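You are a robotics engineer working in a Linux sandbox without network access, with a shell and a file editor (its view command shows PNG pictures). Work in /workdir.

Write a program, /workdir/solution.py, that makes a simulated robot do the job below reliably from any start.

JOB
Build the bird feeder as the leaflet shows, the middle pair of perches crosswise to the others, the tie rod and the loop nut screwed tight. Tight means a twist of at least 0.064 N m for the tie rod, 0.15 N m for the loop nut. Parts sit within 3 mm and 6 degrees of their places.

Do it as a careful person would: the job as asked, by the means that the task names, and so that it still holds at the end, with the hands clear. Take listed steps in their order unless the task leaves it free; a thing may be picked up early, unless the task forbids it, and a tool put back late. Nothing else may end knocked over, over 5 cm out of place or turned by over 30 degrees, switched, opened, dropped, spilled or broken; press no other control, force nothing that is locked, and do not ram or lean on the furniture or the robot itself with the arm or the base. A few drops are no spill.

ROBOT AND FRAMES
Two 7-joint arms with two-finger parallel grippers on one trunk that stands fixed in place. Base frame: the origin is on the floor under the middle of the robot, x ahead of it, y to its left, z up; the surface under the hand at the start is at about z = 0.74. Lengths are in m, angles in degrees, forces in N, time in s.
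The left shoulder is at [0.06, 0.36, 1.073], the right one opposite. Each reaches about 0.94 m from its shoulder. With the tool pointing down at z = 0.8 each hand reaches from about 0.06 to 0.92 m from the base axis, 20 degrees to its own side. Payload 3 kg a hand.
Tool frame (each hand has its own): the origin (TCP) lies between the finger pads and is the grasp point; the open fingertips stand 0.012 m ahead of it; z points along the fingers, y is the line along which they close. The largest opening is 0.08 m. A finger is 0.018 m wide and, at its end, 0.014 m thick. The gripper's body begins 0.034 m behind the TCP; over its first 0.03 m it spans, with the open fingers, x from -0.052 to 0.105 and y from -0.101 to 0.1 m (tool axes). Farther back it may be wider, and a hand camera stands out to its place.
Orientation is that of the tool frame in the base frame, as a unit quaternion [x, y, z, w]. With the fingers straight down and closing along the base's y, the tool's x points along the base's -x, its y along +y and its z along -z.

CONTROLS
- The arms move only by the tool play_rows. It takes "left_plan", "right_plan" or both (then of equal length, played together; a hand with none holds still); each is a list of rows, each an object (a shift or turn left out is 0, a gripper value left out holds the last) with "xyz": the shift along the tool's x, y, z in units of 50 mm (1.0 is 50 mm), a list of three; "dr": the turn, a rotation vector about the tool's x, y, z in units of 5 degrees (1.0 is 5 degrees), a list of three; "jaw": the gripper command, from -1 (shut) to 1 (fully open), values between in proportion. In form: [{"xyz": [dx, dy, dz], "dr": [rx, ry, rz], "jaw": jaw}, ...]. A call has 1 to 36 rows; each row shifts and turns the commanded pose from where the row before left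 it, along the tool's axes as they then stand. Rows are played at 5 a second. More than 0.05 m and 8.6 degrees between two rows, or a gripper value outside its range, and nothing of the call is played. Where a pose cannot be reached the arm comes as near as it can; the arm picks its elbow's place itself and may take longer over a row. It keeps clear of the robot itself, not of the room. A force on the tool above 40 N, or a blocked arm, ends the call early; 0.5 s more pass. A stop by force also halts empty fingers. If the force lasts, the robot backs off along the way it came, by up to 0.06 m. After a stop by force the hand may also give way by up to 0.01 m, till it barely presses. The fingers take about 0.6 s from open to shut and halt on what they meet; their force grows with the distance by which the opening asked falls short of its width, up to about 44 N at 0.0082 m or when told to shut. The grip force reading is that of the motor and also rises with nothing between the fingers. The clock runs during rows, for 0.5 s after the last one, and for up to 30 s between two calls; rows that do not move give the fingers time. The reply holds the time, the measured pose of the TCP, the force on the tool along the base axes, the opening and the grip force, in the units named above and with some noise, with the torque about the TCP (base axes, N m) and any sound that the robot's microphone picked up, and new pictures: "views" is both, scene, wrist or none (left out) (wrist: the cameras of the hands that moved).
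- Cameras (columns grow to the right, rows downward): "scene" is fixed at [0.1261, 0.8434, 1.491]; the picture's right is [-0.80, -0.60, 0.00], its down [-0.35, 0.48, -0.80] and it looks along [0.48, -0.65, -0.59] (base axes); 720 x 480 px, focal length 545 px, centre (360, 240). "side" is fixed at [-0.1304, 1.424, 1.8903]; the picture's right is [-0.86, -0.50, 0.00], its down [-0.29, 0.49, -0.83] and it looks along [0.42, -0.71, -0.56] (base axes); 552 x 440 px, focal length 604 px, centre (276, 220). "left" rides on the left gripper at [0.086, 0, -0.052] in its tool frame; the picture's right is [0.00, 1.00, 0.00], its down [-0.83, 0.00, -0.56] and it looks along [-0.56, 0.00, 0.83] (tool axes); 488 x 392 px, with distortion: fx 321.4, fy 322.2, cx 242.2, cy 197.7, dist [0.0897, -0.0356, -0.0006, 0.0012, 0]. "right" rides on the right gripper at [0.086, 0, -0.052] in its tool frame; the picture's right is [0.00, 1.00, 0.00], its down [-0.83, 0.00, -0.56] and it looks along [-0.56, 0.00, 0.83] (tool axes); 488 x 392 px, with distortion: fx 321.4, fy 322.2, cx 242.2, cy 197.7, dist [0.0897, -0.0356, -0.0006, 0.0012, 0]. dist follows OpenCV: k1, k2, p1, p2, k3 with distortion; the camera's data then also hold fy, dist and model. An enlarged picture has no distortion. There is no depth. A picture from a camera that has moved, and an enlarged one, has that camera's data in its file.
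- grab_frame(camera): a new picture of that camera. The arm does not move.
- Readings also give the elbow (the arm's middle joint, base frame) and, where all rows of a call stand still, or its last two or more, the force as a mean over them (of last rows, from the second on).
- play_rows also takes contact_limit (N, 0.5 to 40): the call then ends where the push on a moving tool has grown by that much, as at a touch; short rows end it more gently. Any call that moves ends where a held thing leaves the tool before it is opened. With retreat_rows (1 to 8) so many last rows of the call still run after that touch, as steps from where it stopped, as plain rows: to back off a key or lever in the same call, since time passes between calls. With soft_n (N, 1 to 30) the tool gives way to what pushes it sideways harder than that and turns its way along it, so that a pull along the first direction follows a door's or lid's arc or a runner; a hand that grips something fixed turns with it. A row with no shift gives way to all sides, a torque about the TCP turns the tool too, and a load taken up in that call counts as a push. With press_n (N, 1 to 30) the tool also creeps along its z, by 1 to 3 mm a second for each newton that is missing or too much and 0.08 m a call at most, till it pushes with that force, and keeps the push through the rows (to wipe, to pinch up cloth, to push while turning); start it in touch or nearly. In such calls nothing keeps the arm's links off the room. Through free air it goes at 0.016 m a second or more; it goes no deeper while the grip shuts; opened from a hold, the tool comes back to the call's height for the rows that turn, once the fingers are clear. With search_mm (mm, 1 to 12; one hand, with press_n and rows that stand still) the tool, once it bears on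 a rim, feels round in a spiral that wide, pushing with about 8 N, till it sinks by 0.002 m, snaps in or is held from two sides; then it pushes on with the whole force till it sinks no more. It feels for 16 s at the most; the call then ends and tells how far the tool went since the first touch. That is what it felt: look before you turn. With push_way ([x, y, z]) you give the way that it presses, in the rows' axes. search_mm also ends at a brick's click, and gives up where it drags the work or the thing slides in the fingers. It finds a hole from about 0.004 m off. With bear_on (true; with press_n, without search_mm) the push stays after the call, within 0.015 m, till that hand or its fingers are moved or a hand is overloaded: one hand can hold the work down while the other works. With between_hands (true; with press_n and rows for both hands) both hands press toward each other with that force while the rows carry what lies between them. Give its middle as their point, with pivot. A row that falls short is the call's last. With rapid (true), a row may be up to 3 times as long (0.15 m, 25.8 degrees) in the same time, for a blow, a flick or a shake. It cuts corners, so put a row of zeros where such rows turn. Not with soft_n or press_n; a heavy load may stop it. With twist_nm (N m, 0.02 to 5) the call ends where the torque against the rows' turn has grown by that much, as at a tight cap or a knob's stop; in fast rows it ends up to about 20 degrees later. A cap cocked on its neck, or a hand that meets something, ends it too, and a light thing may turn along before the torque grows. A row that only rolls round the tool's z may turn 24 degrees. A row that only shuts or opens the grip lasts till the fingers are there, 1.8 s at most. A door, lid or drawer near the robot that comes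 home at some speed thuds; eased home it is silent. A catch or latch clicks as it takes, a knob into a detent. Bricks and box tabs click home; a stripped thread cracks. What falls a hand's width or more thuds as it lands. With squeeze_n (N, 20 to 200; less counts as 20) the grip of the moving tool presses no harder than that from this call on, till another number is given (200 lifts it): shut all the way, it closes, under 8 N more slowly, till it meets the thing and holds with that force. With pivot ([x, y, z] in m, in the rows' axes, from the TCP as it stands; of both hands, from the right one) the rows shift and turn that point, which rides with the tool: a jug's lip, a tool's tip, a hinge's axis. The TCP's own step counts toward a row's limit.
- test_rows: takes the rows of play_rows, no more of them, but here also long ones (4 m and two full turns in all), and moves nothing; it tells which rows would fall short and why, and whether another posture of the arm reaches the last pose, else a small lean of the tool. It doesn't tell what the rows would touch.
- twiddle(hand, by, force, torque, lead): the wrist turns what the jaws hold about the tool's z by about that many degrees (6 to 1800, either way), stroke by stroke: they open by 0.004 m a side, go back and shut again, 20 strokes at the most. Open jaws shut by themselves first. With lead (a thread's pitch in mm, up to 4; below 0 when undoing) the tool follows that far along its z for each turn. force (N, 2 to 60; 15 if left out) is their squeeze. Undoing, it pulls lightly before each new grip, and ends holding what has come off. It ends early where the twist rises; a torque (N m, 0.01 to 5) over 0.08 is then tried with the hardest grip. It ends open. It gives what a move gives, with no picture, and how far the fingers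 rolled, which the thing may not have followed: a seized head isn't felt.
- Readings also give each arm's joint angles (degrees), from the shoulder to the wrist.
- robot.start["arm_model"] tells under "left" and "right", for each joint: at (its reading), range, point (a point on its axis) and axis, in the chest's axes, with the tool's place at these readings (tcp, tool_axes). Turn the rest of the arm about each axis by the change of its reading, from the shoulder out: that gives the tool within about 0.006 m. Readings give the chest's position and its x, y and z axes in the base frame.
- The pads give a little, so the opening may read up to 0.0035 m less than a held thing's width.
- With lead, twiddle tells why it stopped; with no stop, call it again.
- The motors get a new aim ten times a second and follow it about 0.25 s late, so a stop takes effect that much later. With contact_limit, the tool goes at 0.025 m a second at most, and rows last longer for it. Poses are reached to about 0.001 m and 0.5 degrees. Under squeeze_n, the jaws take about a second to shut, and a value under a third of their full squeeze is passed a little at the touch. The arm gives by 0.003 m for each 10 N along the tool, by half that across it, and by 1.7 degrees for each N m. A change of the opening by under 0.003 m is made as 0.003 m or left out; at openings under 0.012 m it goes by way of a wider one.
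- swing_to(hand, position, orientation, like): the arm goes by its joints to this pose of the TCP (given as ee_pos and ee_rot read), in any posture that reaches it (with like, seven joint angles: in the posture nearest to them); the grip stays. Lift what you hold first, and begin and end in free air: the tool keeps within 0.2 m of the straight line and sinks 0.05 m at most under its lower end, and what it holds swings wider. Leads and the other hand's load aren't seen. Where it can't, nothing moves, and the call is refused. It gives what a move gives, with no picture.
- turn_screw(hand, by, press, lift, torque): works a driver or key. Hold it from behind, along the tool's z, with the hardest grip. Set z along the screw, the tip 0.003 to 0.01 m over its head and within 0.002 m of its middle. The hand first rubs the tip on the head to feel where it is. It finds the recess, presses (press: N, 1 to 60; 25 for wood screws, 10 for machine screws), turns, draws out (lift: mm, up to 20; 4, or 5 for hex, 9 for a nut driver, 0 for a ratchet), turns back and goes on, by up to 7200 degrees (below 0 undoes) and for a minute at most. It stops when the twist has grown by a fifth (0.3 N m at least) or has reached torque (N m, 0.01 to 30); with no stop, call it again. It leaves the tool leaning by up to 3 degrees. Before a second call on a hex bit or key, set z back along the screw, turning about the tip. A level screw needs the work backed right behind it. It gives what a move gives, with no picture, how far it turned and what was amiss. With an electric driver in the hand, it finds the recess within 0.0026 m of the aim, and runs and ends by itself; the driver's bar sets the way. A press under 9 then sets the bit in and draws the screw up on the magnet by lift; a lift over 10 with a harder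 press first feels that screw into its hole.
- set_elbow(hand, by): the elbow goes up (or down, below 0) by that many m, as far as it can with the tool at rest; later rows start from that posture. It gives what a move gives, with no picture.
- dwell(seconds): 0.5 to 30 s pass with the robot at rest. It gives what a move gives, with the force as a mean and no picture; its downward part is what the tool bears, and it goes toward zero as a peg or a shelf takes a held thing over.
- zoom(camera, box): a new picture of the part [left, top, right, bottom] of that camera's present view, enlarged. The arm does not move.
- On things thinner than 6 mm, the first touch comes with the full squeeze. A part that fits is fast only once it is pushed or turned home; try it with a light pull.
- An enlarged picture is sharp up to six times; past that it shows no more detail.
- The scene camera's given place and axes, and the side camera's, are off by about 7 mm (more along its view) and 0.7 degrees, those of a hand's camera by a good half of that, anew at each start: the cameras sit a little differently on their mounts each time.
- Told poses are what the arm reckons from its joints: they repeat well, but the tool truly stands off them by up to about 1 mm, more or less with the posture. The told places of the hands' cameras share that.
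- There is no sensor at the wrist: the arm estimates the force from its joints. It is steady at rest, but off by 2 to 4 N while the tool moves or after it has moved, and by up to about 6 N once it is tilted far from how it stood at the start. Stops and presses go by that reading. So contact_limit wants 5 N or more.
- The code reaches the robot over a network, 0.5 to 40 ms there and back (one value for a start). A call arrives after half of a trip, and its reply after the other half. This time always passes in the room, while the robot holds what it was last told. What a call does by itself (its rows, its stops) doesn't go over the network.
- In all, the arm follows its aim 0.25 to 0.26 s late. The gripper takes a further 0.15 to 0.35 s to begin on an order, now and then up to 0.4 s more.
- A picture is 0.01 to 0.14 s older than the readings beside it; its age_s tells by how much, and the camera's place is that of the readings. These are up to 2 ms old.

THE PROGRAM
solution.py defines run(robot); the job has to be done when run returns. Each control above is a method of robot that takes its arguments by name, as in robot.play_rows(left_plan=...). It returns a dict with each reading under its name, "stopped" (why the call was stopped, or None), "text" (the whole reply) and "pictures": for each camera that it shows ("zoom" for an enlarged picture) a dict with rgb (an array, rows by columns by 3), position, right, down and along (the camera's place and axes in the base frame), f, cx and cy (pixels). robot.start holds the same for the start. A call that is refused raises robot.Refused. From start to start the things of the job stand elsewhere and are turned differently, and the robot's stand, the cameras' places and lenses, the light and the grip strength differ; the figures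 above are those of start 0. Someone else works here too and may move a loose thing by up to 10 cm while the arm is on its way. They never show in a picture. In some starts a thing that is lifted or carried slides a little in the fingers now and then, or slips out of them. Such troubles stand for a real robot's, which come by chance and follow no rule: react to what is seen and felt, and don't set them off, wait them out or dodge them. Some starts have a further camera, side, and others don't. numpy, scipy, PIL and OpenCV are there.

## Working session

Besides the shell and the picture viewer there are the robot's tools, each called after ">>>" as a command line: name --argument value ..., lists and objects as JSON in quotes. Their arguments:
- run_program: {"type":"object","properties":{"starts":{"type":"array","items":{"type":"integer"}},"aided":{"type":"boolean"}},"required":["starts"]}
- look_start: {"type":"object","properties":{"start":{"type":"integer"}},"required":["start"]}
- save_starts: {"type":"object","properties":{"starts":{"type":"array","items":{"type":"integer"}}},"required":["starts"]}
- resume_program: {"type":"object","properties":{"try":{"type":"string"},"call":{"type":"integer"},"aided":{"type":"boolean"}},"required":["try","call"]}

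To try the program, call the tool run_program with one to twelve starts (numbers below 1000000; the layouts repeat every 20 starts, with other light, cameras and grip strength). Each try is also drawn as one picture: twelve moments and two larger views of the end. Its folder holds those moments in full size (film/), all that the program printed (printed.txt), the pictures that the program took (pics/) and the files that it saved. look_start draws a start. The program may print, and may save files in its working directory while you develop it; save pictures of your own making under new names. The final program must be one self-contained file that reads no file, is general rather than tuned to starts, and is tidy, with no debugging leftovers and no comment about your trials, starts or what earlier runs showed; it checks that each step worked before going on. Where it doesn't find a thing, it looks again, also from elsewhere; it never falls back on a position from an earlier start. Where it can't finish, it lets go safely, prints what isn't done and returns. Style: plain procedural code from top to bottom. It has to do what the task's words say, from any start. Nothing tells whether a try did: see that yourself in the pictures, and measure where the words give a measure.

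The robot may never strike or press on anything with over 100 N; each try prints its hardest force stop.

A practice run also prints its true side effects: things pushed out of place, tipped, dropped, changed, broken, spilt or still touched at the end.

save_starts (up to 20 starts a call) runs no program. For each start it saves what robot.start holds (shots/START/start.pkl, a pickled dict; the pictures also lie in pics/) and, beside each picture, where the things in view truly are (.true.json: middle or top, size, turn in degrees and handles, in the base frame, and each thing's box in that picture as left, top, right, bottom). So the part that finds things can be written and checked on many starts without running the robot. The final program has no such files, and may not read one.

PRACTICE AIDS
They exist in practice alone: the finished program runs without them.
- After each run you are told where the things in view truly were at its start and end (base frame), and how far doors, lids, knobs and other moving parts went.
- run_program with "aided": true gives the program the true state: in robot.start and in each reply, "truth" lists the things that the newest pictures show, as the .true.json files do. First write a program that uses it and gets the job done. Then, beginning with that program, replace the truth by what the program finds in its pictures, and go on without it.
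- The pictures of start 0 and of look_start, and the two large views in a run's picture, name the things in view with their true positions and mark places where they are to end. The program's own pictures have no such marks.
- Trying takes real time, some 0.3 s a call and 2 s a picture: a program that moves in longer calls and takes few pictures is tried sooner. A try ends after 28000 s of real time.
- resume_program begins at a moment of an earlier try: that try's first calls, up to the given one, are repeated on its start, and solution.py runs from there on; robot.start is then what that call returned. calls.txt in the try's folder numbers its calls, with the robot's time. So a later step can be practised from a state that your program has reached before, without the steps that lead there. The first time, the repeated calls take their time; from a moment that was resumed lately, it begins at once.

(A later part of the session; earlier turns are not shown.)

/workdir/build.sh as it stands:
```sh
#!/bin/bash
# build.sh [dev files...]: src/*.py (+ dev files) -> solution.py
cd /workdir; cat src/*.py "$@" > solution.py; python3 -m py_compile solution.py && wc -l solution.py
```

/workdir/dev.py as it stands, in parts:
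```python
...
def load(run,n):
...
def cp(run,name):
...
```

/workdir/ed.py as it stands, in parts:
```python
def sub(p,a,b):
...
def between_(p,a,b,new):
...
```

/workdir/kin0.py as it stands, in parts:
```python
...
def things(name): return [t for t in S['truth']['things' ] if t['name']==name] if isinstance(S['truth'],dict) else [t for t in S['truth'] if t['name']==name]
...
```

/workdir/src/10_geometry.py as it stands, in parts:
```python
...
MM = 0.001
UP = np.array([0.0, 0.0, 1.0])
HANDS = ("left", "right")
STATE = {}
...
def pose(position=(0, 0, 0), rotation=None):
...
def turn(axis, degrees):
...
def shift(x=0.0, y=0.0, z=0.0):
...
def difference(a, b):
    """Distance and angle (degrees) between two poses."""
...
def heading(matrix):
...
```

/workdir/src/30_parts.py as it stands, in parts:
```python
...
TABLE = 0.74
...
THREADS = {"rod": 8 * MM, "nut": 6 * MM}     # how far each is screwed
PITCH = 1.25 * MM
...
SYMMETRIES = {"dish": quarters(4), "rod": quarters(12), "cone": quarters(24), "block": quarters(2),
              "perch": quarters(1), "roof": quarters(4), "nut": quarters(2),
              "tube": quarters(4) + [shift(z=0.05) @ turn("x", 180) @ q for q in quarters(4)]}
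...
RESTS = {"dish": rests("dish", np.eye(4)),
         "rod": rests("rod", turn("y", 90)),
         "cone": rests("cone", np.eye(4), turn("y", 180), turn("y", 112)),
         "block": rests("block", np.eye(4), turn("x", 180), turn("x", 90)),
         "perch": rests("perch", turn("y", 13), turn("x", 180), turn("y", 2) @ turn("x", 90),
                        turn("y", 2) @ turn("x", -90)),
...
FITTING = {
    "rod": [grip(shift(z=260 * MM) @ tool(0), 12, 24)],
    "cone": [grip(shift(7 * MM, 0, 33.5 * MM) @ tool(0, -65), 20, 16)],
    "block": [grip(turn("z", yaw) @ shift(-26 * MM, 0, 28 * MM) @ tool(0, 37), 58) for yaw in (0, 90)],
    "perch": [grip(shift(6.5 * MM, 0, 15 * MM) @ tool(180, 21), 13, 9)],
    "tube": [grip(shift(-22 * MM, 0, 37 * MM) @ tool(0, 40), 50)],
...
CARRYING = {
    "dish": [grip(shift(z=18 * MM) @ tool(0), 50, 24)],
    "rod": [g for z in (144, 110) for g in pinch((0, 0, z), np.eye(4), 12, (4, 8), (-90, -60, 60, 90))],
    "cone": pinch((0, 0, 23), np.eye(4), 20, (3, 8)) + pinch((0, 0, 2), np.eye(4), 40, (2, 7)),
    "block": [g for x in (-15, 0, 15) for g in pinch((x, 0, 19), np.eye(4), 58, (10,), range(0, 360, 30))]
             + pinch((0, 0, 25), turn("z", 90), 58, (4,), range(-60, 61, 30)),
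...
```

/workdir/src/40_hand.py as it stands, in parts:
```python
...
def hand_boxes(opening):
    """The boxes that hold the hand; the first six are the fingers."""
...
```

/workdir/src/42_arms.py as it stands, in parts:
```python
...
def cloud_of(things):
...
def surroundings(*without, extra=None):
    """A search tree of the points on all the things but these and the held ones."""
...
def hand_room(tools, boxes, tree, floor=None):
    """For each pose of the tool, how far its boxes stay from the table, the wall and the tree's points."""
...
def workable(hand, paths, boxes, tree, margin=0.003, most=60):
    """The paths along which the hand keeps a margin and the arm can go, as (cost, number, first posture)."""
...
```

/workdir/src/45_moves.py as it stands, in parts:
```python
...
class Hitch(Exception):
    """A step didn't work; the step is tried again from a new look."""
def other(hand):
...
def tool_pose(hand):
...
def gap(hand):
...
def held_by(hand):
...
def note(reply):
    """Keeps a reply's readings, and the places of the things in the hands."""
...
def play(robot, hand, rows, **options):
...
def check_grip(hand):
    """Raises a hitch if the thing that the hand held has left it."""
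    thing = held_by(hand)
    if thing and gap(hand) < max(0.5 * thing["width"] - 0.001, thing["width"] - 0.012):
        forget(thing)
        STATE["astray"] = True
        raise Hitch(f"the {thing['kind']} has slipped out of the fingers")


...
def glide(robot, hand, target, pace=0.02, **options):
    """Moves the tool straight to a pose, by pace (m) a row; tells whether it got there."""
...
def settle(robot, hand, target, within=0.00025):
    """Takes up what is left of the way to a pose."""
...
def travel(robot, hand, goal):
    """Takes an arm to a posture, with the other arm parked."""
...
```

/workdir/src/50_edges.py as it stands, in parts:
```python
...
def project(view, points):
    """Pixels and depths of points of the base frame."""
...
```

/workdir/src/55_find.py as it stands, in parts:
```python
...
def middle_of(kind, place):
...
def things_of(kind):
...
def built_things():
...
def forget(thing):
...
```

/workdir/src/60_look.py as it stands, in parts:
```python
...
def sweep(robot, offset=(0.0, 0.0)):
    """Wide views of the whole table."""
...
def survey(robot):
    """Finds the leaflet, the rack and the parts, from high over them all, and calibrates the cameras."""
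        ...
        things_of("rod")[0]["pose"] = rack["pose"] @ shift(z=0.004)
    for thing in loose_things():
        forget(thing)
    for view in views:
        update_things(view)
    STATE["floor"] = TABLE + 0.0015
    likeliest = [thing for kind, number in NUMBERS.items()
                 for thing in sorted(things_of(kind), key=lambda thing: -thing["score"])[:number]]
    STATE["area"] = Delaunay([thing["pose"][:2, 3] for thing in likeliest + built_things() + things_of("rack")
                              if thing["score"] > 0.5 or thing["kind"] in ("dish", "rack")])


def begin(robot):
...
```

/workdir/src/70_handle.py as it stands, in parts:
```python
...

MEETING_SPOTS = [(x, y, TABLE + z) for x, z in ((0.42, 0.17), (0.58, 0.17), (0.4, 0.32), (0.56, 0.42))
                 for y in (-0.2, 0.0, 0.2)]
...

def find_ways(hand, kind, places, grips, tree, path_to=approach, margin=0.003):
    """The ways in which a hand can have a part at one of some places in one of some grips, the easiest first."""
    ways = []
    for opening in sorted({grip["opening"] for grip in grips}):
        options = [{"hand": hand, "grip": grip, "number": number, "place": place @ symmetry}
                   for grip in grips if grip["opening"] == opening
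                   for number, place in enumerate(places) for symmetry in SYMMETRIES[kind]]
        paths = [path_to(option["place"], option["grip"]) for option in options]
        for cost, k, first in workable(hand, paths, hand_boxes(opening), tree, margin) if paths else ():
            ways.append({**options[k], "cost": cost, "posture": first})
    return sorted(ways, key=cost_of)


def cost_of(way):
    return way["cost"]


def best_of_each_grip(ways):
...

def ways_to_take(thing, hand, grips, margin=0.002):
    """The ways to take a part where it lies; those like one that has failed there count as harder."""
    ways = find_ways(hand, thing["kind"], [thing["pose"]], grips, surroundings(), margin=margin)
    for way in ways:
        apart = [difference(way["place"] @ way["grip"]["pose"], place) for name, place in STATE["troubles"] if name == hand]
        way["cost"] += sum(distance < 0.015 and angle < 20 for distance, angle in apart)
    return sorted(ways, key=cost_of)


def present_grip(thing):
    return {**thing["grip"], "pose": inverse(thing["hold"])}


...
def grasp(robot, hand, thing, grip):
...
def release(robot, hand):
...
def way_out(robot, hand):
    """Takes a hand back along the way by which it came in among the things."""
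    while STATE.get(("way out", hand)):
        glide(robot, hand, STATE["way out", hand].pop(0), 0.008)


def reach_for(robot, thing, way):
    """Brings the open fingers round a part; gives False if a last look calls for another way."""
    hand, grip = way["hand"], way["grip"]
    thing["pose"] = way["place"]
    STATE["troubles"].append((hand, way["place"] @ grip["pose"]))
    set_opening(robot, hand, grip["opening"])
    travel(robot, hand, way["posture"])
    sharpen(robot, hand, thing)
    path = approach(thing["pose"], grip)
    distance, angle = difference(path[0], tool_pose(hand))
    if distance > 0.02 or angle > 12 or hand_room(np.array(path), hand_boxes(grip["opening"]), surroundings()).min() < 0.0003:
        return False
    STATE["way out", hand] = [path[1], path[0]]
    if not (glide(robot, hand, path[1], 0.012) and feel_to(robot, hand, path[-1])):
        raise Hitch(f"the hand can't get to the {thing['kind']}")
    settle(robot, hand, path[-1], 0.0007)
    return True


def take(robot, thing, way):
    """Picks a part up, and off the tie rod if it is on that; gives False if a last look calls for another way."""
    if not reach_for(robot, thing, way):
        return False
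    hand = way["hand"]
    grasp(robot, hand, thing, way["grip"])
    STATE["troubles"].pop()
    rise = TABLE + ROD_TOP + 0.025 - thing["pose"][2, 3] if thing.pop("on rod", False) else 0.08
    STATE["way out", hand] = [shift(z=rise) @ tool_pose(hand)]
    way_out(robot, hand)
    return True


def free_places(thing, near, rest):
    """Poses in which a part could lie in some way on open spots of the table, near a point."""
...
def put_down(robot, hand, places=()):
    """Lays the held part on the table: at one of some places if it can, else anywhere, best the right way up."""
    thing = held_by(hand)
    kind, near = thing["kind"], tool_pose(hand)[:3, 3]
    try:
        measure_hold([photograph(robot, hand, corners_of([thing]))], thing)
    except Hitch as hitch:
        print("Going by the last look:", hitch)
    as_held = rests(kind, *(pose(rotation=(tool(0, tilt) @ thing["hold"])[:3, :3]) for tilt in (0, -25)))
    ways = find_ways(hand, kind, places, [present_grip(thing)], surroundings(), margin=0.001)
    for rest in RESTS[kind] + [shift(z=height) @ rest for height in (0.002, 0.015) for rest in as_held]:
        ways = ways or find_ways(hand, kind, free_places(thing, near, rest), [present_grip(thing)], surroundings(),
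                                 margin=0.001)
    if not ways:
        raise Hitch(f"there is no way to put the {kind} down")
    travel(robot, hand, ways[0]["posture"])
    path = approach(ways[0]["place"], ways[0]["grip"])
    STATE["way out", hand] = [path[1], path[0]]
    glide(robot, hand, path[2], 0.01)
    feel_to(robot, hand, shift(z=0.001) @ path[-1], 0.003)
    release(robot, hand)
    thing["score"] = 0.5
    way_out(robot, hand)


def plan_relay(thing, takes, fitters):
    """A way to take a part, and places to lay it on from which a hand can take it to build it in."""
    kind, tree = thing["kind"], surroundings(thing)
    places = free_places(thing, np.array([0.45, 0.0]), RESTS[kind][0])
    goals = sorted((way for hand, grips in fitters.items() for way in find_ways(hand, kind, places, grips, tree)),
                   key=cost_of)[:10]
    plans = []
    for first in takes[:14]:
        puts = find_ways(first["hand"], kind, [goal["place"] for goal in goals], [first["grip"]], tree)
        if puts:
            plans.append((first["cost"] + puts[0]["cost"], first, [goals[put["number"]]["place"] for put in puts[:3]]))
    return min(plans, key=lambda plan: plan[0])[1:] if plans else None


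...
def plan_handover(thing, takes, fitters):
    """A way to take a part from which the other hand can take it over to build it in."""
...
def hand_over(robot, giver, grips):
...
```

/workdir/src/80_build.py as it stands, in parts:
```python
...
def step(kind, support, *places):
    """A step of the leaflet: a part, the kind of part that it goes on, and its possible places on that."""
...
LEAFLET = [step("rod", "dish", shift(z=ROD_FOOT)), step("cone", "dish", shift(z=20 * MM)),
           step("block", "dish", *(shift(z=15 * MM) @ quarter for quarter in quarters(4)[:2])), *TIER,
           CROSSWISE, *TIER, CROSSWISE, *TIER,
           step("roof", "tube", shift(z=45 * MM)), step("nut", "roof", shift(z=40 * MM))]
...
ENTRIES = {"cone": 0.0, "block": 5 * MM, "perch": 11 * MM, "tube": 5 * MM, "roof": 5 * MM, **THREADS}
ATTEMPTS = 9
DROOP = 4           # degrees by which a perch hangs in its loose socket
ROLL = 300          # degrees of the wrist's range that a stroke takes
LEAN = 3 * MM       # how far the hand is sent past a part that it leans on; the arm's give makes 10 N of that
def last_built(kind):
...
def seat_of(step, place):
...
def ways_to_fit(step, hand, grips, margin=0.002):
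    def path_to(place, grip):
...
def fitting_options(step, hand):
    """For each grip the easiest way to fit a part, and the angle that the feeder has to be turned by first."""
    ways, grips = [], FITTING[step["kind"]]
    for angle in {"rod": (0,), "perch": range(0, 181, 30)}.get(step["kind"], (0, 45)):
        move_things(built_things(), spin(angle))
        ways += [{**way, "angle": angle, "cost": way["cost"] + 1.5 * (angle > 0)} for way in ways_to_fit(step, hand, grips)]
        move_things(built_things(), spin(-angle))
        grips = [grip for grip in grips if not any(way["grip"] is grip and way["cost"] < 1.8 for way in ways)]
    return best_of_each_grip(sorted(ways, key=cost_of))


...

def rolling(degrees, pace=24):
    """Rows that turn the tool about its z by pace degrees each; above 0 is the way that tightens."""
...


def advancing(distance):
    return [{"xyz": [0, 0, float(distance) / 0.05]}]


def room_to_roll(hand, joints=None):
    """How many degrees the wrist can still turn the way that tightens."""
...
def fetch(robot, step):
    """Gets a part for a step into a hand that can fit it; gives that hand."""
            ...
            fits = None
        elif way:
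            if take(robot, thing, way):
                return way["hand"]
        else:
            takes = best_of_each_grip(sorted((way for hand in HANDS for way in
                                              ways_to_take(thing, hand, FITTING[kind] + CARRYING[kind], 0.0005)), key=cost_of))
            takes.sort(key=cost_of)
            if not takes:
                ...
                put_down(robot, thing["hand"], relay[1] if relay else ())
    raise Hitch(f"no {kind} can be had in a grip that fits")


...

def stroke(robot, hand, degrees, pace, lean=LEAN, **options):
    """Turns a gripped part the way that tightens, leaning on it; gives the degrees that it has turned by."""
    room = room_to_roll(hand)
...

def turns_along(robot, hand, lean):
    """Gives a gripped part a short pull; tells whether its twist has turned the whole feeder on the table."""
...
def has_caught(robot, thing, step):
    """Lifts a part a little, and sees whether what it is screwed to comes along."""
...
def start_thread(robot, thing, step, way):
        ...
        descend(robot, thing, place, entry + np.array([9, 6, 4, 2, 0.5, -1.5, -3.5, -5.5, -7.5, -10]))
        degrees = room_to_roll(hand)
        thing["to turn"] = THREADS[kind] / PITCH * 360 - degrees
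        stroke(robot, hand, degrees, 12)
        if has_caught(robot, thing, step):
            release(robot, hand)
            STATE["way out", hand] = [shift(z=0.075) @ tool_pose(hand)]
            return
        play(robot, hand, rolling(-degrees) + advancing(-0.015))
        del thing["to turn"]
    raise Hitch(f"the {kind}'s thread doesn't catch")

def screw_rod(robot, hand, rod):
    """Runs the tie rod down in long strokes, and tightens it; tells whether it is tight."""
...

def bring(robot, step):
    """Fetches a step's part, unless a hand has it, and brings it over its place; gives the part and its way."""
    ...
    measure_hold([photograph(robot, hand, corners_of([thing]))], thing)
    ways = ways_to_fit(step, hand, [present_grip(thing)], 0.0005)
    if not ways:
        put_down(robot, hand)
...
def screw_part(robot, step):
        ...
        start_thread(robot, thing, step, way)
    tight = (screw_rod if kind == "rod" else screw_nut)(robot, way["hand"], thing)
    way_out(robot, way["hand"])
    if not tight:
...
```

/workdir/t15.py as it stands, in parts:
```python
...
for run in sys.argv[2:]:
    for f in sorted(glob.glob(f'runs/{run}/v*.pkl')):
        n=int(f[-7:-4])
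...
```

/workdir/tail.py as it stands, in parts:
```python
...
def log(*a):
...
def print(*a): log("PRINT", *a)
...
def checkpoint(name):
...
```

```bash
cd /workdir && cat ed.py && python3 - <<'E'
exec(open('ed.py').read())
# slips reported on a call's last row
sub(M,'''    if thing and gap(hand) < max(0.5 * thing["width"] - 0.001, thing["width"] - 0.012):''',
'''    if thing and ("left the tool" in (STATE["now"]["stopped"] or "")
                  or gap(hand) < max(0.5 * thing["width"] - 0.001, thing["width"] - 0.012)):''')
# way out keeps the present orientation
sub(H,'''    """Takes a hand back along the way by which it came in among the things."""
    while STATE.get(("way out", hand)):
        glide(robot, hand, STATE["way out", hand].pop(0), 0.008)''','''    """Takes a hand back, turned as it is, along the way by which it came in among the things."""
    while STATE.get(("way out", hand)):
        glide(robot, hand, pose(STATE["way out", hand].pop(0)[:3, 3], tool_pose(hand)[:3, :3]), 0.008)''')
E
cat src/10_geometry.py; grep -n "troubles" src/*.py
```

```text
def sub(p,a,b):
    p='/workdir/src/'+p if not p.startswith('/') else p
    s=open(p).read(); assert a in s,(p,a); open(p,'w').write(s.replace(a,b,1))
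def between_(p,a,b,new):
    p='/workdir/src/'+p; s=open(p).read(); i=s.index(a); j=s.index(b,i) if b else len(s); open(p,'w').write(s[:i]+new+s[j:])
L='60_look.py'; M='45_moves.py'; A='42_arms.py'; H='70_handle.py'; B='80_build.py'; P='30_parts.py'; F='55_find.py'; E='50_edges.py'
"""Builds the bird feeder: finds the parts with the hand cameras, plans each grasp, fits and checks each part."""
import cv2
import numpy as np
from scipy.sparse.csgraph import dijkstra
from scipy.spatial import Delaunay, cKDTree
from scipy.spatial.transform import Rotation

MM = 0.001
UP = np.array([0.0, 0.0, 1.0])
HANDS = ("left", "right")
STATE = {}


# ---------------------------------------------------------------- poses (4 x 4 matrices)

def pose(position=(0, 0, 0), rotation=None):
    matrix = np.eye(4)
    matrix[:3, 3] = position
    if rotation is not None:
        matrix[:3, :3] = rotation
    return matrix


def turn(axis, degrees):
    return pose(rotation=Rotation.from_euler(axis, degrees, degrees=True).as_matrix())


def shift(x=0.0, y=0.0, z=0.0):
    return pose((x, y, z))


def inverse(matrix):
    return pose(-matrix[:3, :3].T @ matrix[:3, 3], matrix[:3, :3].T)


def apply(matrix, points):
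    return np.asarray(points) @ matrix[:3, :3].T + matrix[:3, 3]


def twist(vector):
    """The pose given by a shift and a rotation vector."""
    return pose(vector[:3], Rotation.from_rotvec(vector[3:]).as_matrix())


def rotation_vector(rotation):
    return Rotation.from_matrix(rotation).as_rotvec()


def difference(a, b):
    """Distance and angle (degrees) between two poses."""
    return (np.linalg.norm(a[:3, 3] - b[:3, 3]),
            np.degrees(np.linalg.norm(rotation_vector(a[:3, :3].T @ b[:3, :3]))))


def between(a, b, share):
    rotation = a[:3, :3] @ Rotation.from_rotvec(share * rotation_vector(a[:3, :3].T @ b[:3, :3])).as_matrix()
    return pose(a[:3, 3] + share * (b[:3, 3] - a[:3, 3]), rotation)


def heading(matrix):
    return np.degrees(np.arctan2(matrix[1, 0], matrix[0, 0]))


def lean_of(matrix):
    return np.degrees(np.arccos(np.clip(matrix[2, 2], -1, 1)))


def unit(vectors):
    return vectors / np.maximum(np.linalg.norm(vectors, axis=-1, keepdims=True), 1e-12)


def tool(yaw, tilt=0.0):
    """A tool that points down, leaning back by tilt from the way yaw, with its camera on the low side."""
    return turn("z", yaw) @ turn("y", 180 - tilt)


src/60_look.py:281:    STATE.update(things=[], misleading=[], troubles=[], refused=[], astray=False, now=robot.start, floor=TABLE + ROD_TOP + 0.02, wall=1.0)
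src/70_handle.py:38:        apart = [difference(way["place"] @ way["grip"]["pose"], place) for name, place in STATE["troubles"] if name == hand]
src/70_handle.py:115:    STATE["troubles"].append((hand, way["place"] @ grip["pose"]))
src/70_handle.py:136:    STATE["troubles"].pop()
```

```bash
cd /workdir && python3 - <<'E'
exec(open('ed.py').read())
between_(H,'def find_ways(','def cost_of','''def troubles_at(hand, place):
    """How often something has gone wrong with a hand's tool at about this pose."""
    apart = [difference(place, tried) for name, tried in STATE["troubles"] if name == hand]
    return sum(distance < 0.015 and angle < 20 for distance, angle in apart)


def find_ways(hand, kind, places, grips, tree, path_to=approach, margin=0.003):
    """The ways in which a hand can have a part at one of some places in one of some grips, the easiest first."""
    ways = []
    for opening in sorted({grip["opening"] for grip in grips}):
        options = [{"hand": hand, "grip": grip, "number": number, "place": place @ symmetry}
                   for grip in grips if grip["opening"] == opening
                   for number, place in enumerate(places) for symmetry in SYMMETRIES[kind]]
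        paths = [path_to(option["place"], option["grip"]) for option in options]
        for cost, k, first in workable(hand, paths, hand_boxes(opening), tree, margin) if paths else ():
            troubles = troubles_at(hand, paths[k][-1])
            ways.append({**options[k], "cost": cost + troubles, "troubles": troubles, "posture": first})
    return sorted(ways, key=cost_of)


''')
between_(H,'def ways_to_take(','def present_grip','''def ways_to_take(thing, hand, grips, margin=0.002):
    return find_ways(hand, thing["kind"], [thing["pose"]], grips, surroundings(), margin=margin)


''')
s=open('src/'+H).read().rstrip('\n')+'''


def righting_grips(kind):
    """The grips in which a part can be laid down the right way up."""
    grips = [grip for grip in FITTING[kind] + CARRYING[kind] if (RESTS[kind][0] @ grip["pose"])[2, 2] < -0.45]
    return [grip for grip in grips if hand_room((RESTS[kind][0] @ grip["pose"])[None], hand_boxes(grip["opening"]),
                                                cKDTree(cloud_of([])))[0] > 0.002]


def rearrange(robot, thing, fitters):
    """Takes a part that can't be taken as it is to be fitted; hands it to a hand that fits it, or lays it better."""
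    kind = thing["kind"]
    ways = [way for hand in HANDS for way in ways_to_take(thing, hand, FITTING[kind] + CARRYING[kind], 0.0005)]
    takes = sorted(best_of_each_grip(sorted(ways, key=cost_of)), key=cost_of)
    if not takes:
        thing["score"], thing["views"] = 0.0, []
        raise Hitch(f"no hand can get at the {kind}")
    first, places = plan_relay(thing, takes, fitters) or (None, ())
    takers = None
    for grips in (fitters, dict.fromkeys(HANDS, righting_grips(kind))):
        if first is None and (first := plan_handover(thing, takes, grips)):
            takers = grips
    if take(robot, thing, first or takes[0]):
        if takers:
            hand_over(robot, first["hand"], takers[other(first["hand"])])
        if takers is not fitters:
            put_down(robot, thing["hand"], places)


'''
open('src/'+H,'w').write(s)
between_(B,'''        elif way:
            if take(robot, thing, way):''','''    raise Hitch(f"no {kind} can be had''','''        elif way:
            take(robot, thing, way)
        else:
            rearrange(robot, thing, fitters)
        if thing.get("hand"):
            return thing["hand"]
''')
sub(H,'''    """Picks a part up, and off the tie rod if it is on that; gives False if a last look calls for another way."""''','''    """Picks a part up, and off the tie rod if it is on that; gives False if a last look calls for another way."""''')
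sub(H,'''    kind, near = thing["kind"], tool_pose(hand)[:3, 3]
''','''    kind, near = thing["kind"], (tool_pose(hand)[:3, 3] + MIDDLE) / 2
''')
sub(H,'np.array([0.45, 0.0]), RESTS','MIDDLE, RESTS')
sub(H,'MEETING_SPOTS = ','MIDDLE = np.array([0.45, 0.0, TABLE])       # of the part of the table that both hands reach\nMEETING_SPOTS = ')
# bring: give up a way after two failures
sub(B,'''    ways = ways_to_fit(step, hand, [present_grip(thing)], 0.0005)
''','''    ways = [way for way in ways_to_fit(step, hand, [present_grip(thing)], 0.0005) if way["troubles"] < 2]
''')
sub(B,'''    travel(robot, hand, way["posture"])
    STATE["way out", hand] = [tool_pose(hand)]''','''    STATE["troubles"].append((hand, way["place"] @ way["grip"]["pose"]))
    travel(robot, hand, way["posture"])
    STATE["way out", hand] = [tool_pose(hand)]''')
sub(B,'''        ways += [{**way, "angle": angle, "cost": way["cost"] + 1.5 * (angle > 0)} for way in ways_to_fit(step, hand, grips)]''',
'''        ways += [{**way, "angle": angle, "cost": way["cost"] + 1.2 * (angle > 0)}
                 for way in ways_to_fit(step, hand, grips) if way["troubles"] < 2]''')
sub(B,'ATTEMPTS = 9','ATTEMPTS = 12')
# strokes
between_(B,'def rolling(','def advancing','''def rolling(degrees, pace=24, axis=UP):
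    """Rows that turn the tool about its z, or another axis, by pace degrees each; above 0 is the way that tightens."""
    count = int(abs(degrees) / pace) + 1
    return [{"dr": (axis * degrees / count / 5).tolist()}] * count


''')
between_(B,'def stroke(','def turns_along','''def stroke(robot, hand, degrees, pace, lean=LEAN, axis=UP, **options):
    """Turns a gripped part the way that tightens, leaning on it; gives the degrees that it has turned by."""
    room = room_to_roll(hand)
    play(robot, hand, advancing(lean + PITCH * degrees / 360))
    if not play(robot, hand, rolling(degrees, pace, axis), **options)["stopped"]:
        play(robot, hand, advancing(-lean))
    check_grip(hand)
    return room - room_to_roll(hand)


def regrasp(robot, hand, thing, seat, degrees):
    """Centres the open fingers on a part that stands in its thread over a seat, rolls them back and grips it."""
    grip, height = thing["grip"], max(thing["to turn"], 0) / 360 * PITCH
    centred = shift(*seat + height * UP) @ turn("z", heading(tool_pose(hand)) - heading(grip["pose"])) @ grip["pose"]
    settle(robot, hand, centred, 0.0008)
    if degrees > 0:
        play(robot, hand, rolling(-degrees))
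    grasp(robot, hand, thing, grip)


''')
sub(B,'''        degrees = room_to_roll(hand)
        thing["to turn"] = THREADS[kind] / PITCH * 360 - degrees
        stroke(robot, hand, degrees, 12)
        if has_caught(robot, thing, step):
            release(robot, hand)
            STATE["way out", hand] = [shift(z=0.075) @ tool_pose(hand)]
            return
        play(robot, hand, rolling(-degrees) + advancing(-0.015))
''','''        degrees, axis = min(room_to_roll(hand) - 5, 290), -thing["hold"][:3, 2]
        pivot = (thing["hold"] @ thing["grip"]["pose"])[:3, 3].tolist()
        thing["to turn"] = THREADS[kind] / PITCH * 360 - degrees
        stroke(robot, hand, degrees, 8.3, axis=axis, pivot=pivot)
        if has_caught(robot, thing, step):
            release(robot, hand)
            STATE["way out", hand] = [shift(z=0.075) @ tool_pose(hand)]
            return
        play(robot, hand, rolling(-degrees, 8.3, axis) + advancing(-0.015), pivot=pivot)
''')
between_(B,'def screw_rod(','def bring','''def screw_rod(robot, hand, rod, seat):
    """Runs the tie rod down in long strokes, and tightens it; tells whether it is tight."""
    while rod["to turn"] > 1.5 * ROLL:
        regrasp(robot, hand, rod, seat, ROLL + 5 - room_to_roll(hand))
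        rod["to turn"] -= stroke(robot, hand, ROLL, 20)
        release(robot, hand)
    note(robot.twiddle(hand=hand, by=rod["to turn"] + 400, force=15, torque=0.1, lead=PITCH / MM))
    rod["to turn"] = 0
    regrasp(robot, hand, rod, seat, 60 - room_to_roll(hand))
    stroke(robot, hand, 18, 3, twist_nm=0.18)
    tight = turns_along(robot, hand, 0.0)
    release(robot, hand)
    return tight


def screw_nut(robot, hand, nut, seat):
    """Runs the loop nut down in half turns, and tightens it; tells whether it is tight."""
    tight = False
    while not tight and nut["to turn"] > -900:
        regrasp(robot, hand, nut, seat, 180 * (room_to_roll(hand) < 135))
        tight = nut["to turn"] < 540 and turns_along(robot, hand, 1.5 * LEAN)
        if not tight:
            degrees = min(room_to_roll(hand) - 5, 200)
            nut["to turn"] -= stroke(robot, hand, degrees, 12, 1.5 * LEAN, twist_nm=0.28) + 20
        release(robot, hand)
    nut["to turn"] = 0
    return tight


''')
sub(B,'''    tight = (screw_rod if kind == "rod" else screw_nut)(robot, way["hand"], thing)
''','''    foot = np.append((thing["pose"] @ thing["grip"]["pose"])[:2, 3], seat_of(step, step["places"][0])[2, 3])
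    tight = (screw_rod if kind == "rod" else screw_nut)(robot, way["hand"], thing, foot)
''')
sub(L,'''    STATE["area"] = Delaunay([thing["pose"][:2, 3] for thing in likeliest + built_things() + things_of("rack")
                              if thing["score"] > 0.5 or thing["kind"] in ("dish", "rack")])''','''    STATE["area"] = Delaunay([thing["pose"][:2, 3] for thing in likeliest if thing["score"] > 0.5 or thing.get("built")])''')
E
cat > t32.py <<'E'
# can every dropped state be brought to a fitting grip?
exec(open('dev.py').read())
run,name=sys.argv[1:3]; rng=np.random.default_rng(1)
for kind in sys.argv[3:]:
    print(kind,'righting grips',end=' ')
    cp(run,name); print(len(righting_grips(kind)))
    for r,rest in enumerate(RESTS[kind]):
        out=[]
        for k in range(6):
            cp(run,name); STATE['troubles']=[]
            thing={'kind':kind,'pose':rest,'score':.6}
            pl=free_places(thing,np.array([rng.uniform(.3,.7),rng.uniform(-.4,.4),0]),rest); p=pl[rng.integers(8)]
            thing['pose']=p@np.eye(4); m=middle_of(kind,p); thing['pose']=shift(*m)@turn('z',rng.uniform(0,45))@shift(*-m)@p; STATE['things'].append(thing)
            fitters={HANDS[k%2]:FITTING[kind]}; t=time.time()
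            if any(ways_to_take(thing,h,g) for h,g in fitters.items()): out.append('direct'); continue
            ways=[way for hand in HANDS for way in ways_to_take(thing, hand, FITTING[kind] + CARRYING[kind], 0.0005)]
            takes = sorted(best_of_each_grip(sorted(ways, key=cost_of)), key=cost_of)
            res='NOTAKE' if not takes else 'relay' if plan_relay(thing,takes,fitters) else 'hand' if plan_handover(thing,takes,fitters) else 'right' if plan_handover(thing,takes,dict.fromkeys(HANDS,righting_grips(kind))) else 'NONE'
            out.append(f'{res}({len(takes)},{m[0]:.2f},{m[1]:.2f},{time.time()-t:.0f}s)')
        print('  rest',r,*out,flush=True)
E
timeout 550 python3 t32.py 025_start12 s8 perch block tube cone
```

```text
perch righting grips 35
  rest 0 direct relay(14,0.50,-0.10,1s) direct relay(8,0.50,-0.10,1s) relay(15,0.50,-0.10,1s) relay(16,0.50,-0.10,1s)
  rest 1 right(9,0.38,0.20,2s) hand(9,0.58,0.08,2s) right(10,0.50,0.40,2s) hand(10,0.50,0.38,2s) hand(6,0.50,-0.10,2s) hand(9,0.38,0.20,2s)
  rest 2 right(1,0.50,-0.10,1s) right(6,0.48,0.34,2s) right(8,0.60,0.10,2s) right(3,0.50,-0.10,2s) right(7,0.52,0.40,2s) right(5,0.50,-0.10,2s)
  rest 3 right(7,0.50,0.38,2s) right(8,0.50,0.38,2s) right(7,0.38,0.20,2s) right(4,0.50,-0.10,2s) right(8,0.52,0.40,2s) right(7,0.38,0.26,2s)
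block righting grips 28
  rest 0 direct relay(21,0.58,0.08,2s) direct relay(23,0.58,0.08,2s) direct direct
  rest 1 hand(18,0.38,0.20,2s) hand(18,0.58,0.08,2s) hand(16,0.38,0.26,3s) hand(18,0.58,0.08,2s) hand(18,0.56,0.08,3s) hand(16,0.58,0.08,2s)
  rest 2 direct relay(5,0.38,0.20,0s) direct hand(2,0.60,0.10,1s) direct relay(5,0.50,0.40,0s)
tube righting grips 33
  rest 0 direct relay(32,0.56,0.00,2s) direct relay(29,0.38,0.26,2s) direct relay(29,0.58,0.08,2s)
  rest 1 direct relay(31,0.56,0.00,1s) hand(27,0.56,0.00,2s) relay(33,0.38,0.20,1s) direct direct
cone righting grips 26
  rest 0 direct direct direct NONE(24,0.50,-0.10,9s) direct NONE(27,0.38,0.26,9s)
  rest 1 right(27,0.48,0.36,5s) hand(27,0.56,0.08,4s) hand(27,0.38,0.20,4s) right(26,0.62,-0.28,5s) hand(28,0.38,0.20,4s) hand(24,0.50,-0.10,3s)
  rest 2 hand(38,0.56,0.00,4s) hand(76,0.60,0.10,4s) hand(36,0.62,-0.28,4s) hand(68,0.38,0.20,3s) hand(52,0.50,-0.10,4s) hand(68,0.58,0.08,4s)
```

```bash
cd /workdir && timeout 550 python3 t32.py 025_start12 s8 roof nut;  timeout 300 python3 t32.py 025_start12 s0 rod
```

```text
roof righting grips 30
  rest 0 direct NONE(24,0.50,0.40,6s) direct NONE(24,0.50,0.40,6s) direct NONE(24,0.50,0.40,5s)
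  rest 1 right(6,0.50,0.40,3s) hand(6,0.50,0.40,2s) right(6,0.50,0.42,3s) hand(6,0.50,0.40,2s) right(6,0.50,0.40,3s) hand(6,0.50,0.40,2s)
nut righting grips 5
  rest 0 relay(5,0.50,-0.10,1s) relay(13,0.48,0.34,1s) direct direct direct direct
  rest 1 right(32,0.48,0.36,3s) hand(36,0.48,0.34,2s) hand(38,0.38,0.20,2s) right(20,0.62,-0.28,2s) right(36,0.52,0.40,3s) hand(32,0.38,0.26,2s)
rod righting grips 4Traceback (most recent call last):
  File "/workdir/t32.py", line 12, in <module>
    pl=free_places(thing,np.array([rng.uniform(.3,.7),rng.uniform(-.4,.4),0]),rest); p=pl[rng.integers(8)]
                                                                                       ~~^^^^^^^^^^^^^^^^^
IndexError: list index out of range
```

```bash
cd /workdir && cat > d_drop.py <<'E'

def _run(robot):
    begin(robot); survey(robot); checkpoint("s0")
    hand = fetch(robot, LEAFLET[0])
    a, b = tool_pose(hand), last_built("dish")["pose"]
    share = (0.25, 0.55, 0.85)[int(abs(b[0, 3]) * 1e4) % 3]
    glide(robot, hand, shift(*(share * (b[:2, 3] - a[:2, 3])), 0.01) @ a)
    log("drop at", share, tool_pose(hand)[:3, 3])
    thing = held_by(hand); forget(thing); play(robot, hand, [{"jaw": 0.0}, {"xyz": [0, 0.3, -0.6]}, {"xyz": [0, 0.3, -0.6]}] + [{}] * 10)
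    STATE["way out", hand] = []
    checkpoint("dropped")
    sweep(robot); checkpoint("swept")
E
./build.sh tail.py d_drop.py
```

```text
2380 solution.py
```

>>> run_program --starts '[14,15,16,17,18,19]' --aided true

```text
start 14: the program ran to its end; ended at 131 s after 72 calls; force stops 0; side effects: none; picture: runs/026_start14/film.png
truly, at the start (base frame, m): feeder dish middle [0.411, 0.108, 0.75], turned -90.0 degrees; seed cone middle [0.459, 0.414, 0.754], turned 23.0 degrees; port block middle [0.228, 0.089, 0.759], turned -67.0 degrees; perch middle [0.448, -0.018, 0.746], turned -158.0 degrees; perch middle [0.484, -0.134, 0.761], turned -172.0 degrees; seed tube middle [0.34, 0.417, 0.765], turned 127.0 degrees; port block middle [0.399, 0.267, 0.759], turned -115.0 degrees; perch middle [0.489, -0.17, 0.761], turned -172.0 degrees; perch middle [0.494, -0.206, 0.761], turned -172.0 degrees; seed tube middle [0.299, 0.276, 0.765], turned -51.0 degrees; port block middle [0.368, 0.572, 0.759], turned 119.0 degrees; perch middle [0.499, -0.241, 0.761], turned -172.0 degrees; perch middle [0.504, -0.277, 0.761], turned -172.0 degrees; seed tube middle [0.617, 0.424, 0.765], turned -155.0 degrees; feeder roof middle [0.315, -0.104, 0.76], turned 30.0 degrees; tie rod middle [0.533, -0.32, 0.888], turned -82.0 degrees
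truly, at the end (base frame, m): feeder dish middle [0.411, 0.108, 0.75], turned -90.0 degrees; seed cone middle [0.459, 0.414, 0.754], turned 23.0 degrees; port block middle [0.228, 0.089, 0.759], turned -67.0 degrees; perch middle [0.448, -0.018, 0.746], turned -158.0 degrees; perch middle [0.462, -0.142, 0.759], turned 155.0 degrees; seed tube middle [0.34, 0.417, 0.765], turned 127.0 degrees; port block middle [0.399, 0.267, 0.759], turned -115.0 degrees; perch middle [0.489, -0.17, 0.761], turned -172.0 degrees; perch middle [0.494, -0.206, 0.761], turned -172.0 degrees; seed tube middle [0.299, 0.276, 0.765], turned -51.0 degrees; port block middle [0.368, 0.572, 0.759], turned 119.0 degrees; perch middle [0.499, -0.241, 0.761], turned -172.0 degrees; perch middle [0.504, -0.277, 0.761], turned -172.0 degrees; seed tube middle [0.617, 0.424, 0.765], turned -155.0 degrees; feeder roof middle [0.315, -0.105, 0.76], turned 30.0 degrees; tie rod middle [0.302, -0.218, 0.746], turned -98.0 degrees

start 15: the program ran to its end; ended at 139 s after 69 calls; force stops 0; side effects: none; picture: runs/026_start15/film.png
truly, at the start (base frame, m): feeder dish middle [0.609, 0.019, 0.75], turned 86.0 degrees; seed cone middle [0.698, 0.275, 0.754], turned -3.0 degrees; port block middle [0.43, -0.129, 0.759], turned -47.0 degrees; perch middle [0.392, 0.042, 0.746], turned 60.0 degrees; perch middle [0.793, -0.085, 0.746], turned -88.0 degrees; seed tube middle [0.409, 0.556, 0.765], turned 115.0 degrees; port block middle [0.395, 0.295, 0.759], turned 111.0 degrees; perch middle [0.538, -0.215, 0.746], turned 123.0 degrees; perch middle [0.629, -0.228, 0.761], turned 174.0 degrees; seed tube middle [0.541, 0.156, 0.765], turned 43.0 degrees; port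 block middle [0.632, 0.476, 0.759], turned 16.0 degrees; perch middle [0.625, -0.264, 0.761], turned 174.0 degrees; perch middle [0.723, -0.392, 0.746], turned 113.0 degrees; seed tube middle [0.659, 0.146, 0.765], turned -94.0 degrees; feeder roof middle [0.426, -0.292, 0.76], turned 60.0 degrees; tie rod middle [0.638, -0.349, 0.888], turned -96.0 degrees
truly, at the end (base frame, m): feeder dish middle [0.609, 0.019, 0.75], turned 86.0 degrees; seed cone middle [0.698, 0.275, 0.754], turned -3.0 degrees; port block middle [0.43, -0.129, 0.759], turned -47.0 degrees; perch middle [0.392, 0.042, 0.746], turned 60.0 degrees; perch middle [0.793, -0.085, 0.746], turned -88.0 degrees; seed tube middle [0.409, 0.556, 0.765], turned 115.0 degrees; port block middle [0.395, 0.295, 0.759], turned 111.0 degrees; perch middle [0.538, -0.215, 0.746], turned 123.0 degrees; perch middle [0.628, -0.229, 0.762], turned 175.0 degrees; seed tube middle [0.541, 0.156, 0.765], turned 43.0 degrees; port block middle [0.632, 0.476, 0.759], turned 16.0 degrees; perch middle [0.624, -0.264, 0.761], turned 173.0 degrees; perch middle [0.723, -0.392, 0.746], turned 113.0 degrees; seed tube middle [0.659, 0.146, 0.765], turned -94.0 degrees; feeder roof middle [0.426, -0.292, 0.76], turned 60.0 degrees; tie rod middle [0.605, -0.187, 0.772], turned 0.0 degrees

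start 16: the program ran to its end; ended at 160 s after 71 calls; force stops 0; side effects: bf rod on the floor; picture: runs/026_start16/film.png
truly, at the start (base frame, m): feeder dish middle [0.618, 0.103, 0.75], turned -92.0 degrees; seed cone middle [0.493, 0.46, 0.754], turned 15.0 degrees; port block middle [0.461, 0.082, 0.759], turned 144.0 degrees; perch middle [0.809, 0.006, 0.746], turned 36.0 degrees; perch middle [0.63, -0.11, 0.761], turned 170.0 degrees; seed tube middle [0.533, 0.567, 0.765], turned -25.0 degrees; port block middle [0.527, 0.246, 0.759], turned 19.0 degrees; perch middle [0.624, -0.146, 0.761], turned 170.0 degrees; perch middle [0.618, -0.181, 0.761], turned 170.0 degrees; seed tube middle [0.641, 0.514, 0.765], turned 110.0 degrees; port block middle [0.463, 0.378, 0.759], turned -12.0 degrees; perch middle [0.612, -0.216, 0.761], turned 170.0 degrees; perch middle [0.606, -0.252, 0.761], turned 170.0 degrees; seed tube middle [0.613, 0.36, 0.765], turned -1.0 degrees; feeder roof middle [0.475, -0.105, 0.76], turned 114.0 degrees; tie rod middle [0.62, -0.302, 0.888], turned -100.0 degrees
truly, at the end (base frame, m): feeder dish middle [0.618, 0.103, 0.75], turned -92.0 degrees; seed cone middle [0.493, 0.46, 0.754], turned 15.0 degrees; port block middle [0.461, 0.082, 0.759], turned 144.0 degrees; perch middle [0.809, 0.006, 0.746], turned 36.0 degrees; perch middle [0.63, -0.11, 0.761], turned 170.0 degrees; seed tube middle [0.533, 0.567, 0.765], turned -25.0 degrees; port block middle [0.527, 0.246, 0.759], turned 19.0 degrees; perch middle [0.624, -0.146, 0.761], turned 170.0 degrees; perch middle [0.618, -0.181, 0.761], turned 170.0 degrees; seed tube middle [0.641, 0.514, 0.765], turned 110.0 degrees; port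 block middle [0.463, 0.378, 0.759], turned -12.0 degrees; perch middle [0.612, -0.217, 0.761], turned 170.0 degrees; perch middle [0.606, -0.252, 0.761], turned 170.0 degrees; seed tube middle [0.613, 0.36, 0.765], turned -1.0 degrees; feeder roof middle [0.475, -0.105, 0.76], turned 114.0 degrees; tie rod middle [0.083, -0.198, 0.174], turned -79.0 degrees

start 17: the program ran to its end; ended at 136 s after 71 calls; force stops 0; side effects: none; picture: runs/026_start17/film.png
truly, at the start (base frame, m): feeder dish middle [0.421, -0.109, 0.75], turned -177.0 degrees; seed cone middle [0.397, 0.386, 0.754], turned 115.0 degrees; port block middle [0.343, 0.273, 0.759], turned 71.0 degrees; perch middle [0.564, -0.006, 0.746], turned -17.0 degrees; perch middle [0.669, -0.073, 0.761], turned -155.0 degrees; seed tube middle [0.439, 0.177, 0.765], turned -101.0 degrees; port block middle [0.4, 0.081, 0.759], turned -177.0 degrees; perch middle [0.684, -0.105, 0.761], turned -155.0 degrees; perch middle [0.7, -0.138, 0.761], turned -155.0 degrees; seed tube middle [0.653, 0.269, 0.765], turned 2.0 degrees; port block middle [0.623, 0.145, 0.759], turned -111.0 degrees; perch middle [0.715, -0.17, 0.761], turned -155.0 degrees; perch middle [0.731, -0.203, 0.761], turned -155.0 degrees; seed tube middle [0.659, 0.429, 0.765], turned 110.0 degrees; feeder roof middle [0.402, -0.307, 0.76], turned -178.0 degrees; tie rod middle [0.771, -0.235, 0.888], turned -65.0 degrees
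truly, at the end (base frame, m): feeder dish middle [0.421, -0.109, 0.75], turned -177.0 degrees; seed cone middle [0.397, 0.386, 0.754], turned 115.0 degrees; port block middle [0.343, 0.273, 0.759], turned 71.0 degrees; perch middle [0.564, -0.006, 0.746], turned -17.0 degrees; perch middle [0.669, -0.073, 0.761], turned -155.0 degrees; seed tube middle [0.439, 0.177, 0.765], turned -101.0 degrees; port block middle [0.4, 0.081, 0.759], turned -177.0 degrees; perch middle [0.684, -0.105, 0.761], turned -155.0 degrees; perch middle [0.7, -0.138, 0.761], turned -155.0 degrees; seed tube middle [0.653, 0.269, 0.765], turned 2.0 degrees; port block middle [0.623, 0.145, 0.759], turned -111.0 degrees; perch middle [0.715, -0.17, 0.761], turned -155.0 degrees; perch middle [0.73, -0.203, 0.761], turned -155.0 degrees; seed tube middle [0.659, 0.429, 0.765], turned 110.0 degrees; feeder roof middle [0.402, -0.307, 0.76], turned -180.0 degrees; tie rod middle [0.625, -0.377, 0.746], turned -54.0 degrees

start 18: the program ran to its end; ended at 128 s after 71 calls; force stops 0; side effects: none; picture: runs/026_start18/film.png
truly, at the start (base frame, m): feeder dish middle [0.511, 0.068, 0.75], turned -87.0 degrees; seed cone middle [0.63, 0.46, 0.754], turned 48.0 degrees; port block middle [0.368, 0.003, 0.759], turned -97.0 degrees; perch middle [0.672, -0.053, 0.746], turned 19.0 degrees; perch middle [0.55, -0.129, 0.75], turned -174.0 degrees; seed tube middle [0.401, 0.493, 0.765], turned -127.0 degrees; port block middle [0.367, 0.188, 0.759], turned 113.0 degrees; perch middle [0.622, -0.206, 0.761], turned -179.0 degrees; perch middle [0.622, -0.242, 0.761], turned -179.0 degrees; seed tube middle [0.537, 0.45, 0.765], turned -6.0 degrees; port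 block middle [0.489, 0.24, 0.759], turned 168.0 degrees; perch middle [0.469, -0.241, 0.746], turned -175.0 degrees; perch middle [0.554, -0.297, 0.746], turned 107.0 degrees; seed tube middle [0.468, 0.35, 0.765], turned -140.0 degrees; feeder roof middle [0.364, -0.144, 0.76], turned 178.0 degrees; tie rod middle [0.647, -0.361, 0.888], turned -89.0 degrees
truly, at the end (base frame, m): feeder dish middle [0.511, 0.068, 0.75], turned -87.0 degrees; seed cone middle [0.63, 0.46, 0.754], turned 48.0 degrees; port block middle [0.368, 0.003, 0.759], turned -97.0 degrees; perch middle [0.672, -0.053, 0.746], turned 19.0 degrees; perch middle [0.551, -0.128, 0.75], turned -177.0 degrees; seed tube middle [0.401, 0.493, 0.765], turned -127.0 degrees; port block middle [0.367, 0.188, 0.759], turned 113.0 degrees; perch middle [0.621, -0.206, 0.761], turned -179.0 degrees; perch middle [0.622, -0.241, 0.761], turned 179.0 degrees; seed tube middle [0.537, 0.45, 0.765], turned -6.0 degrees; port block middle [0.489, 0.24, 0.759], turned 168.0 degrees; perch middle [0.469, -0.241, 0.746], turned -175.0 degrees; perch middle [0.554, -0.297, 0.746], turned 107.0 degrees; seed tube middle [0.468, 0.35, 0.765], turned -140.0 degrees; feeder roof middle [0.364, -0.144, 0.76], turned 178.0 degrees; tie rod middle [0.509, -0.128, 0.746], turned -140.0 degrees

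start 19: the program ran to its end; ended at 136 s after 70 calls; force stops 0; side effects: bf rod on the floor; picture: runs/026_start19/film.png
truly, at the start (base frame, m): feeder dish middle [0.401, 0.18, 0.75], turned -85.0 degrees; seed cone middle [0.593, 0.454, 0.754], turned -11.0 degrees; port block middle [0.476, 0.498, 0.759], turned -131.0 degrees; perch middle [0.334, 0.059, 0.746], turned 87.0 degrees; perch middle [0.449, -0.004, 0.746], turned 86.0 degrees; seed tube middle [0.674, 0.422, 0.765], turned 90.0 degrees; port block middle [0.507, 0.348, 0.759], turned -26.0 degrees; perch middle [0.653, -0.036, 0.761], turned -180.0 degrees; perch middle [0.653, -0.072, 0.761], turned -180.0 degrees; seed tube middle [0.581, 0.553, 0.765], turned -137.0 degrees; port block middle [0.625, 0.146, 0.759], turned -46.0 degrees; perch middle [0.653, -0.108, 0.761], turned -180.0 degrees; perch middle [0.653, -0.144, 0.761], turned -180.0 degrees; seed tube middle [0.389, 0.615, 0.765], turned -151.0 degrees; feeder roof middle [0.409, -0.34, 0.76], turned -9.0 degrees; tie rod middle [0.676, -0.191, 0.888], turned -90.0 degrees
truly, at the end (base frame, m): feeder dish middle [0.401, 0.18, 0.75], turned -85.0 degrees; seed cone middle [0.593, 0.454, 0.754], turned -11.0 degrees; port block middle [0.476, 0.498, 0.759], turned -131.0 degrees; perch middle [0.334, 0.059, 0.746], turned 87.0 degrees; perch middle [0.449, -0.004, 0.746], turned 86.0 degrees; seed tube middle [0.674, 0.422, 0.765], turned 90.0 degrees; port block middle [0.507, 0.348, 0.759], turned -26.0 degrees; perch middle [0.653, -0.036, 0.761], turned -180.0 degrees; perch middle [0.653, -0.072, 0.761], turned -180.0 degrees; seed tube middle [0.581, 0.553, 0.765], turned -137.0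 degrees; port block middle [0.625, 0.146, 0.759], turned -46.0 degrees; perch middle [0.653, -0.108, 0.761], turned -180.0 degrees; perch middle [0.653, -0.144, 0.761], turned -180.0 degrees; seed tube middle [0.389, 0.615, 0.765], turned -151.0 degrees; feeder roof middle [0.409, -0.34, 0.76], turned -9.0 degrees; tie rod middle [0.223, 0.262, 0.006], turned -131.0 degrees
```

```bash
cd /workdir && for s in 14 15 17 18; do echo == $s; tail -4 runs/026_start$s/log.txt | cut -c1-150; done; cat > t33.py <<'E'
exec(open('dev.py').read())
ims=[]
for s in (14,15,17,18):
    run=f'026_start{s}'; n=len(glob.glob(f'runs/{run}/v*.pkl')); best=[]
    for k in range(n-7,n+1):
        v=load(run,k); t=[t for t in v['truth'] if t['name']=='tie rod']
        c={14:(0.302,-0.218,0.746),15:(0.605,-0.187,0.772),17:(0.625,-0.377,0.746),18:(0.509,-0.128,0.746)}[s]
        u=project(v,np.array(c))[0]; best.append((np.linalg.norm(u-v['size']*[.5,.4]),k))
    k=min(best)[1]; v=load(run,k); im=cv2.resize(v['rgb'][:,:,::-1].copy(),(690,554),interpolation=cv2.INTER_CUBIC); cv2.putText(im,f'{s}:{k}',(5,18),0,0.55,(255,255,255),2); ims.append(im); print(t)
cv2.imwrite('v/a.png',np.vstack([np.hstack(ims[:2]),np.hstack(ims[2:])]))
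E
python3 t33.py
```

```text
== 14
[104s c52 v19] drop at 0.55 [ 0.466  -0.0849  1.0933]
[108s c53 v19] checkpoint dropped cpu 36 real 157
[131s c72 v27] checkpoint swept cpu 37 real 178
[131s c72 v27] checkpoint end cpu 37 real 178
== 15
[112s c49 v19] drop at 0.85 [ 0.6133 -0.0373  1.0944]
[116s c50 v19] checkpoint dropped cpu 51 real 191
[139s c69 v27] checkpoint swept cpu 51 real 210
[139s c69 v27] checkpoint end cpu 51 real 210
== 17
[109s c51 v19] drop at 0.25 [ 0.6819 -0.2031  1.0947]
[112s c52 v19] checkpoint dropped cpu 37 real 159
[136s c71 v27] checkpoint swept cpu 38 real 179
[136s c71 v27] checkpoint end cpu 38 real 179
== 18
[101s c51 v19] drop at 0.25 [ 0.6115 -0.2545  1.0942]
[104s c52 v19] checkpoint dropped cpu 36 real 159
[128s c71 v27] checkpoint swept cpu 37 real 179
[128s c71 v27] checkpoint end cpu 37 real 179
[{'name': 'tie rod', 'centre': [0.302, -0.218, 0.746], 'size': [0.012, 0.012, 0.288], 'yaw': -98.0, 'tilt': 90, 'foot_top_z': [0.738, 0.754]}]
[{'name': 'tie rod', 'centre': [0.605, -0.187, 0.772], 'size': [0.012, 0.012, 0.288], 'yaw': 0.0, 'tilt': 86, 'foot_top_z': [0.755, 0.789]}]
[{'name': 'tie rod', 'centre': [0.625, -0.377, 0.746], 'size': [0.012, 0.012, 0.288], 'yaw': -54.0, 'tilt': 90, 'foot_top_z': [0.738, 0.754]}]
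[{'name': 'tie rod', 'centre': [0.509, -0.128, 0.746], 'size': [0.012, 0.012, 0.288], 'yaw': -140.0, 'tilt': 90, 'foot_top_z': [0.739, 0.753]}]
```

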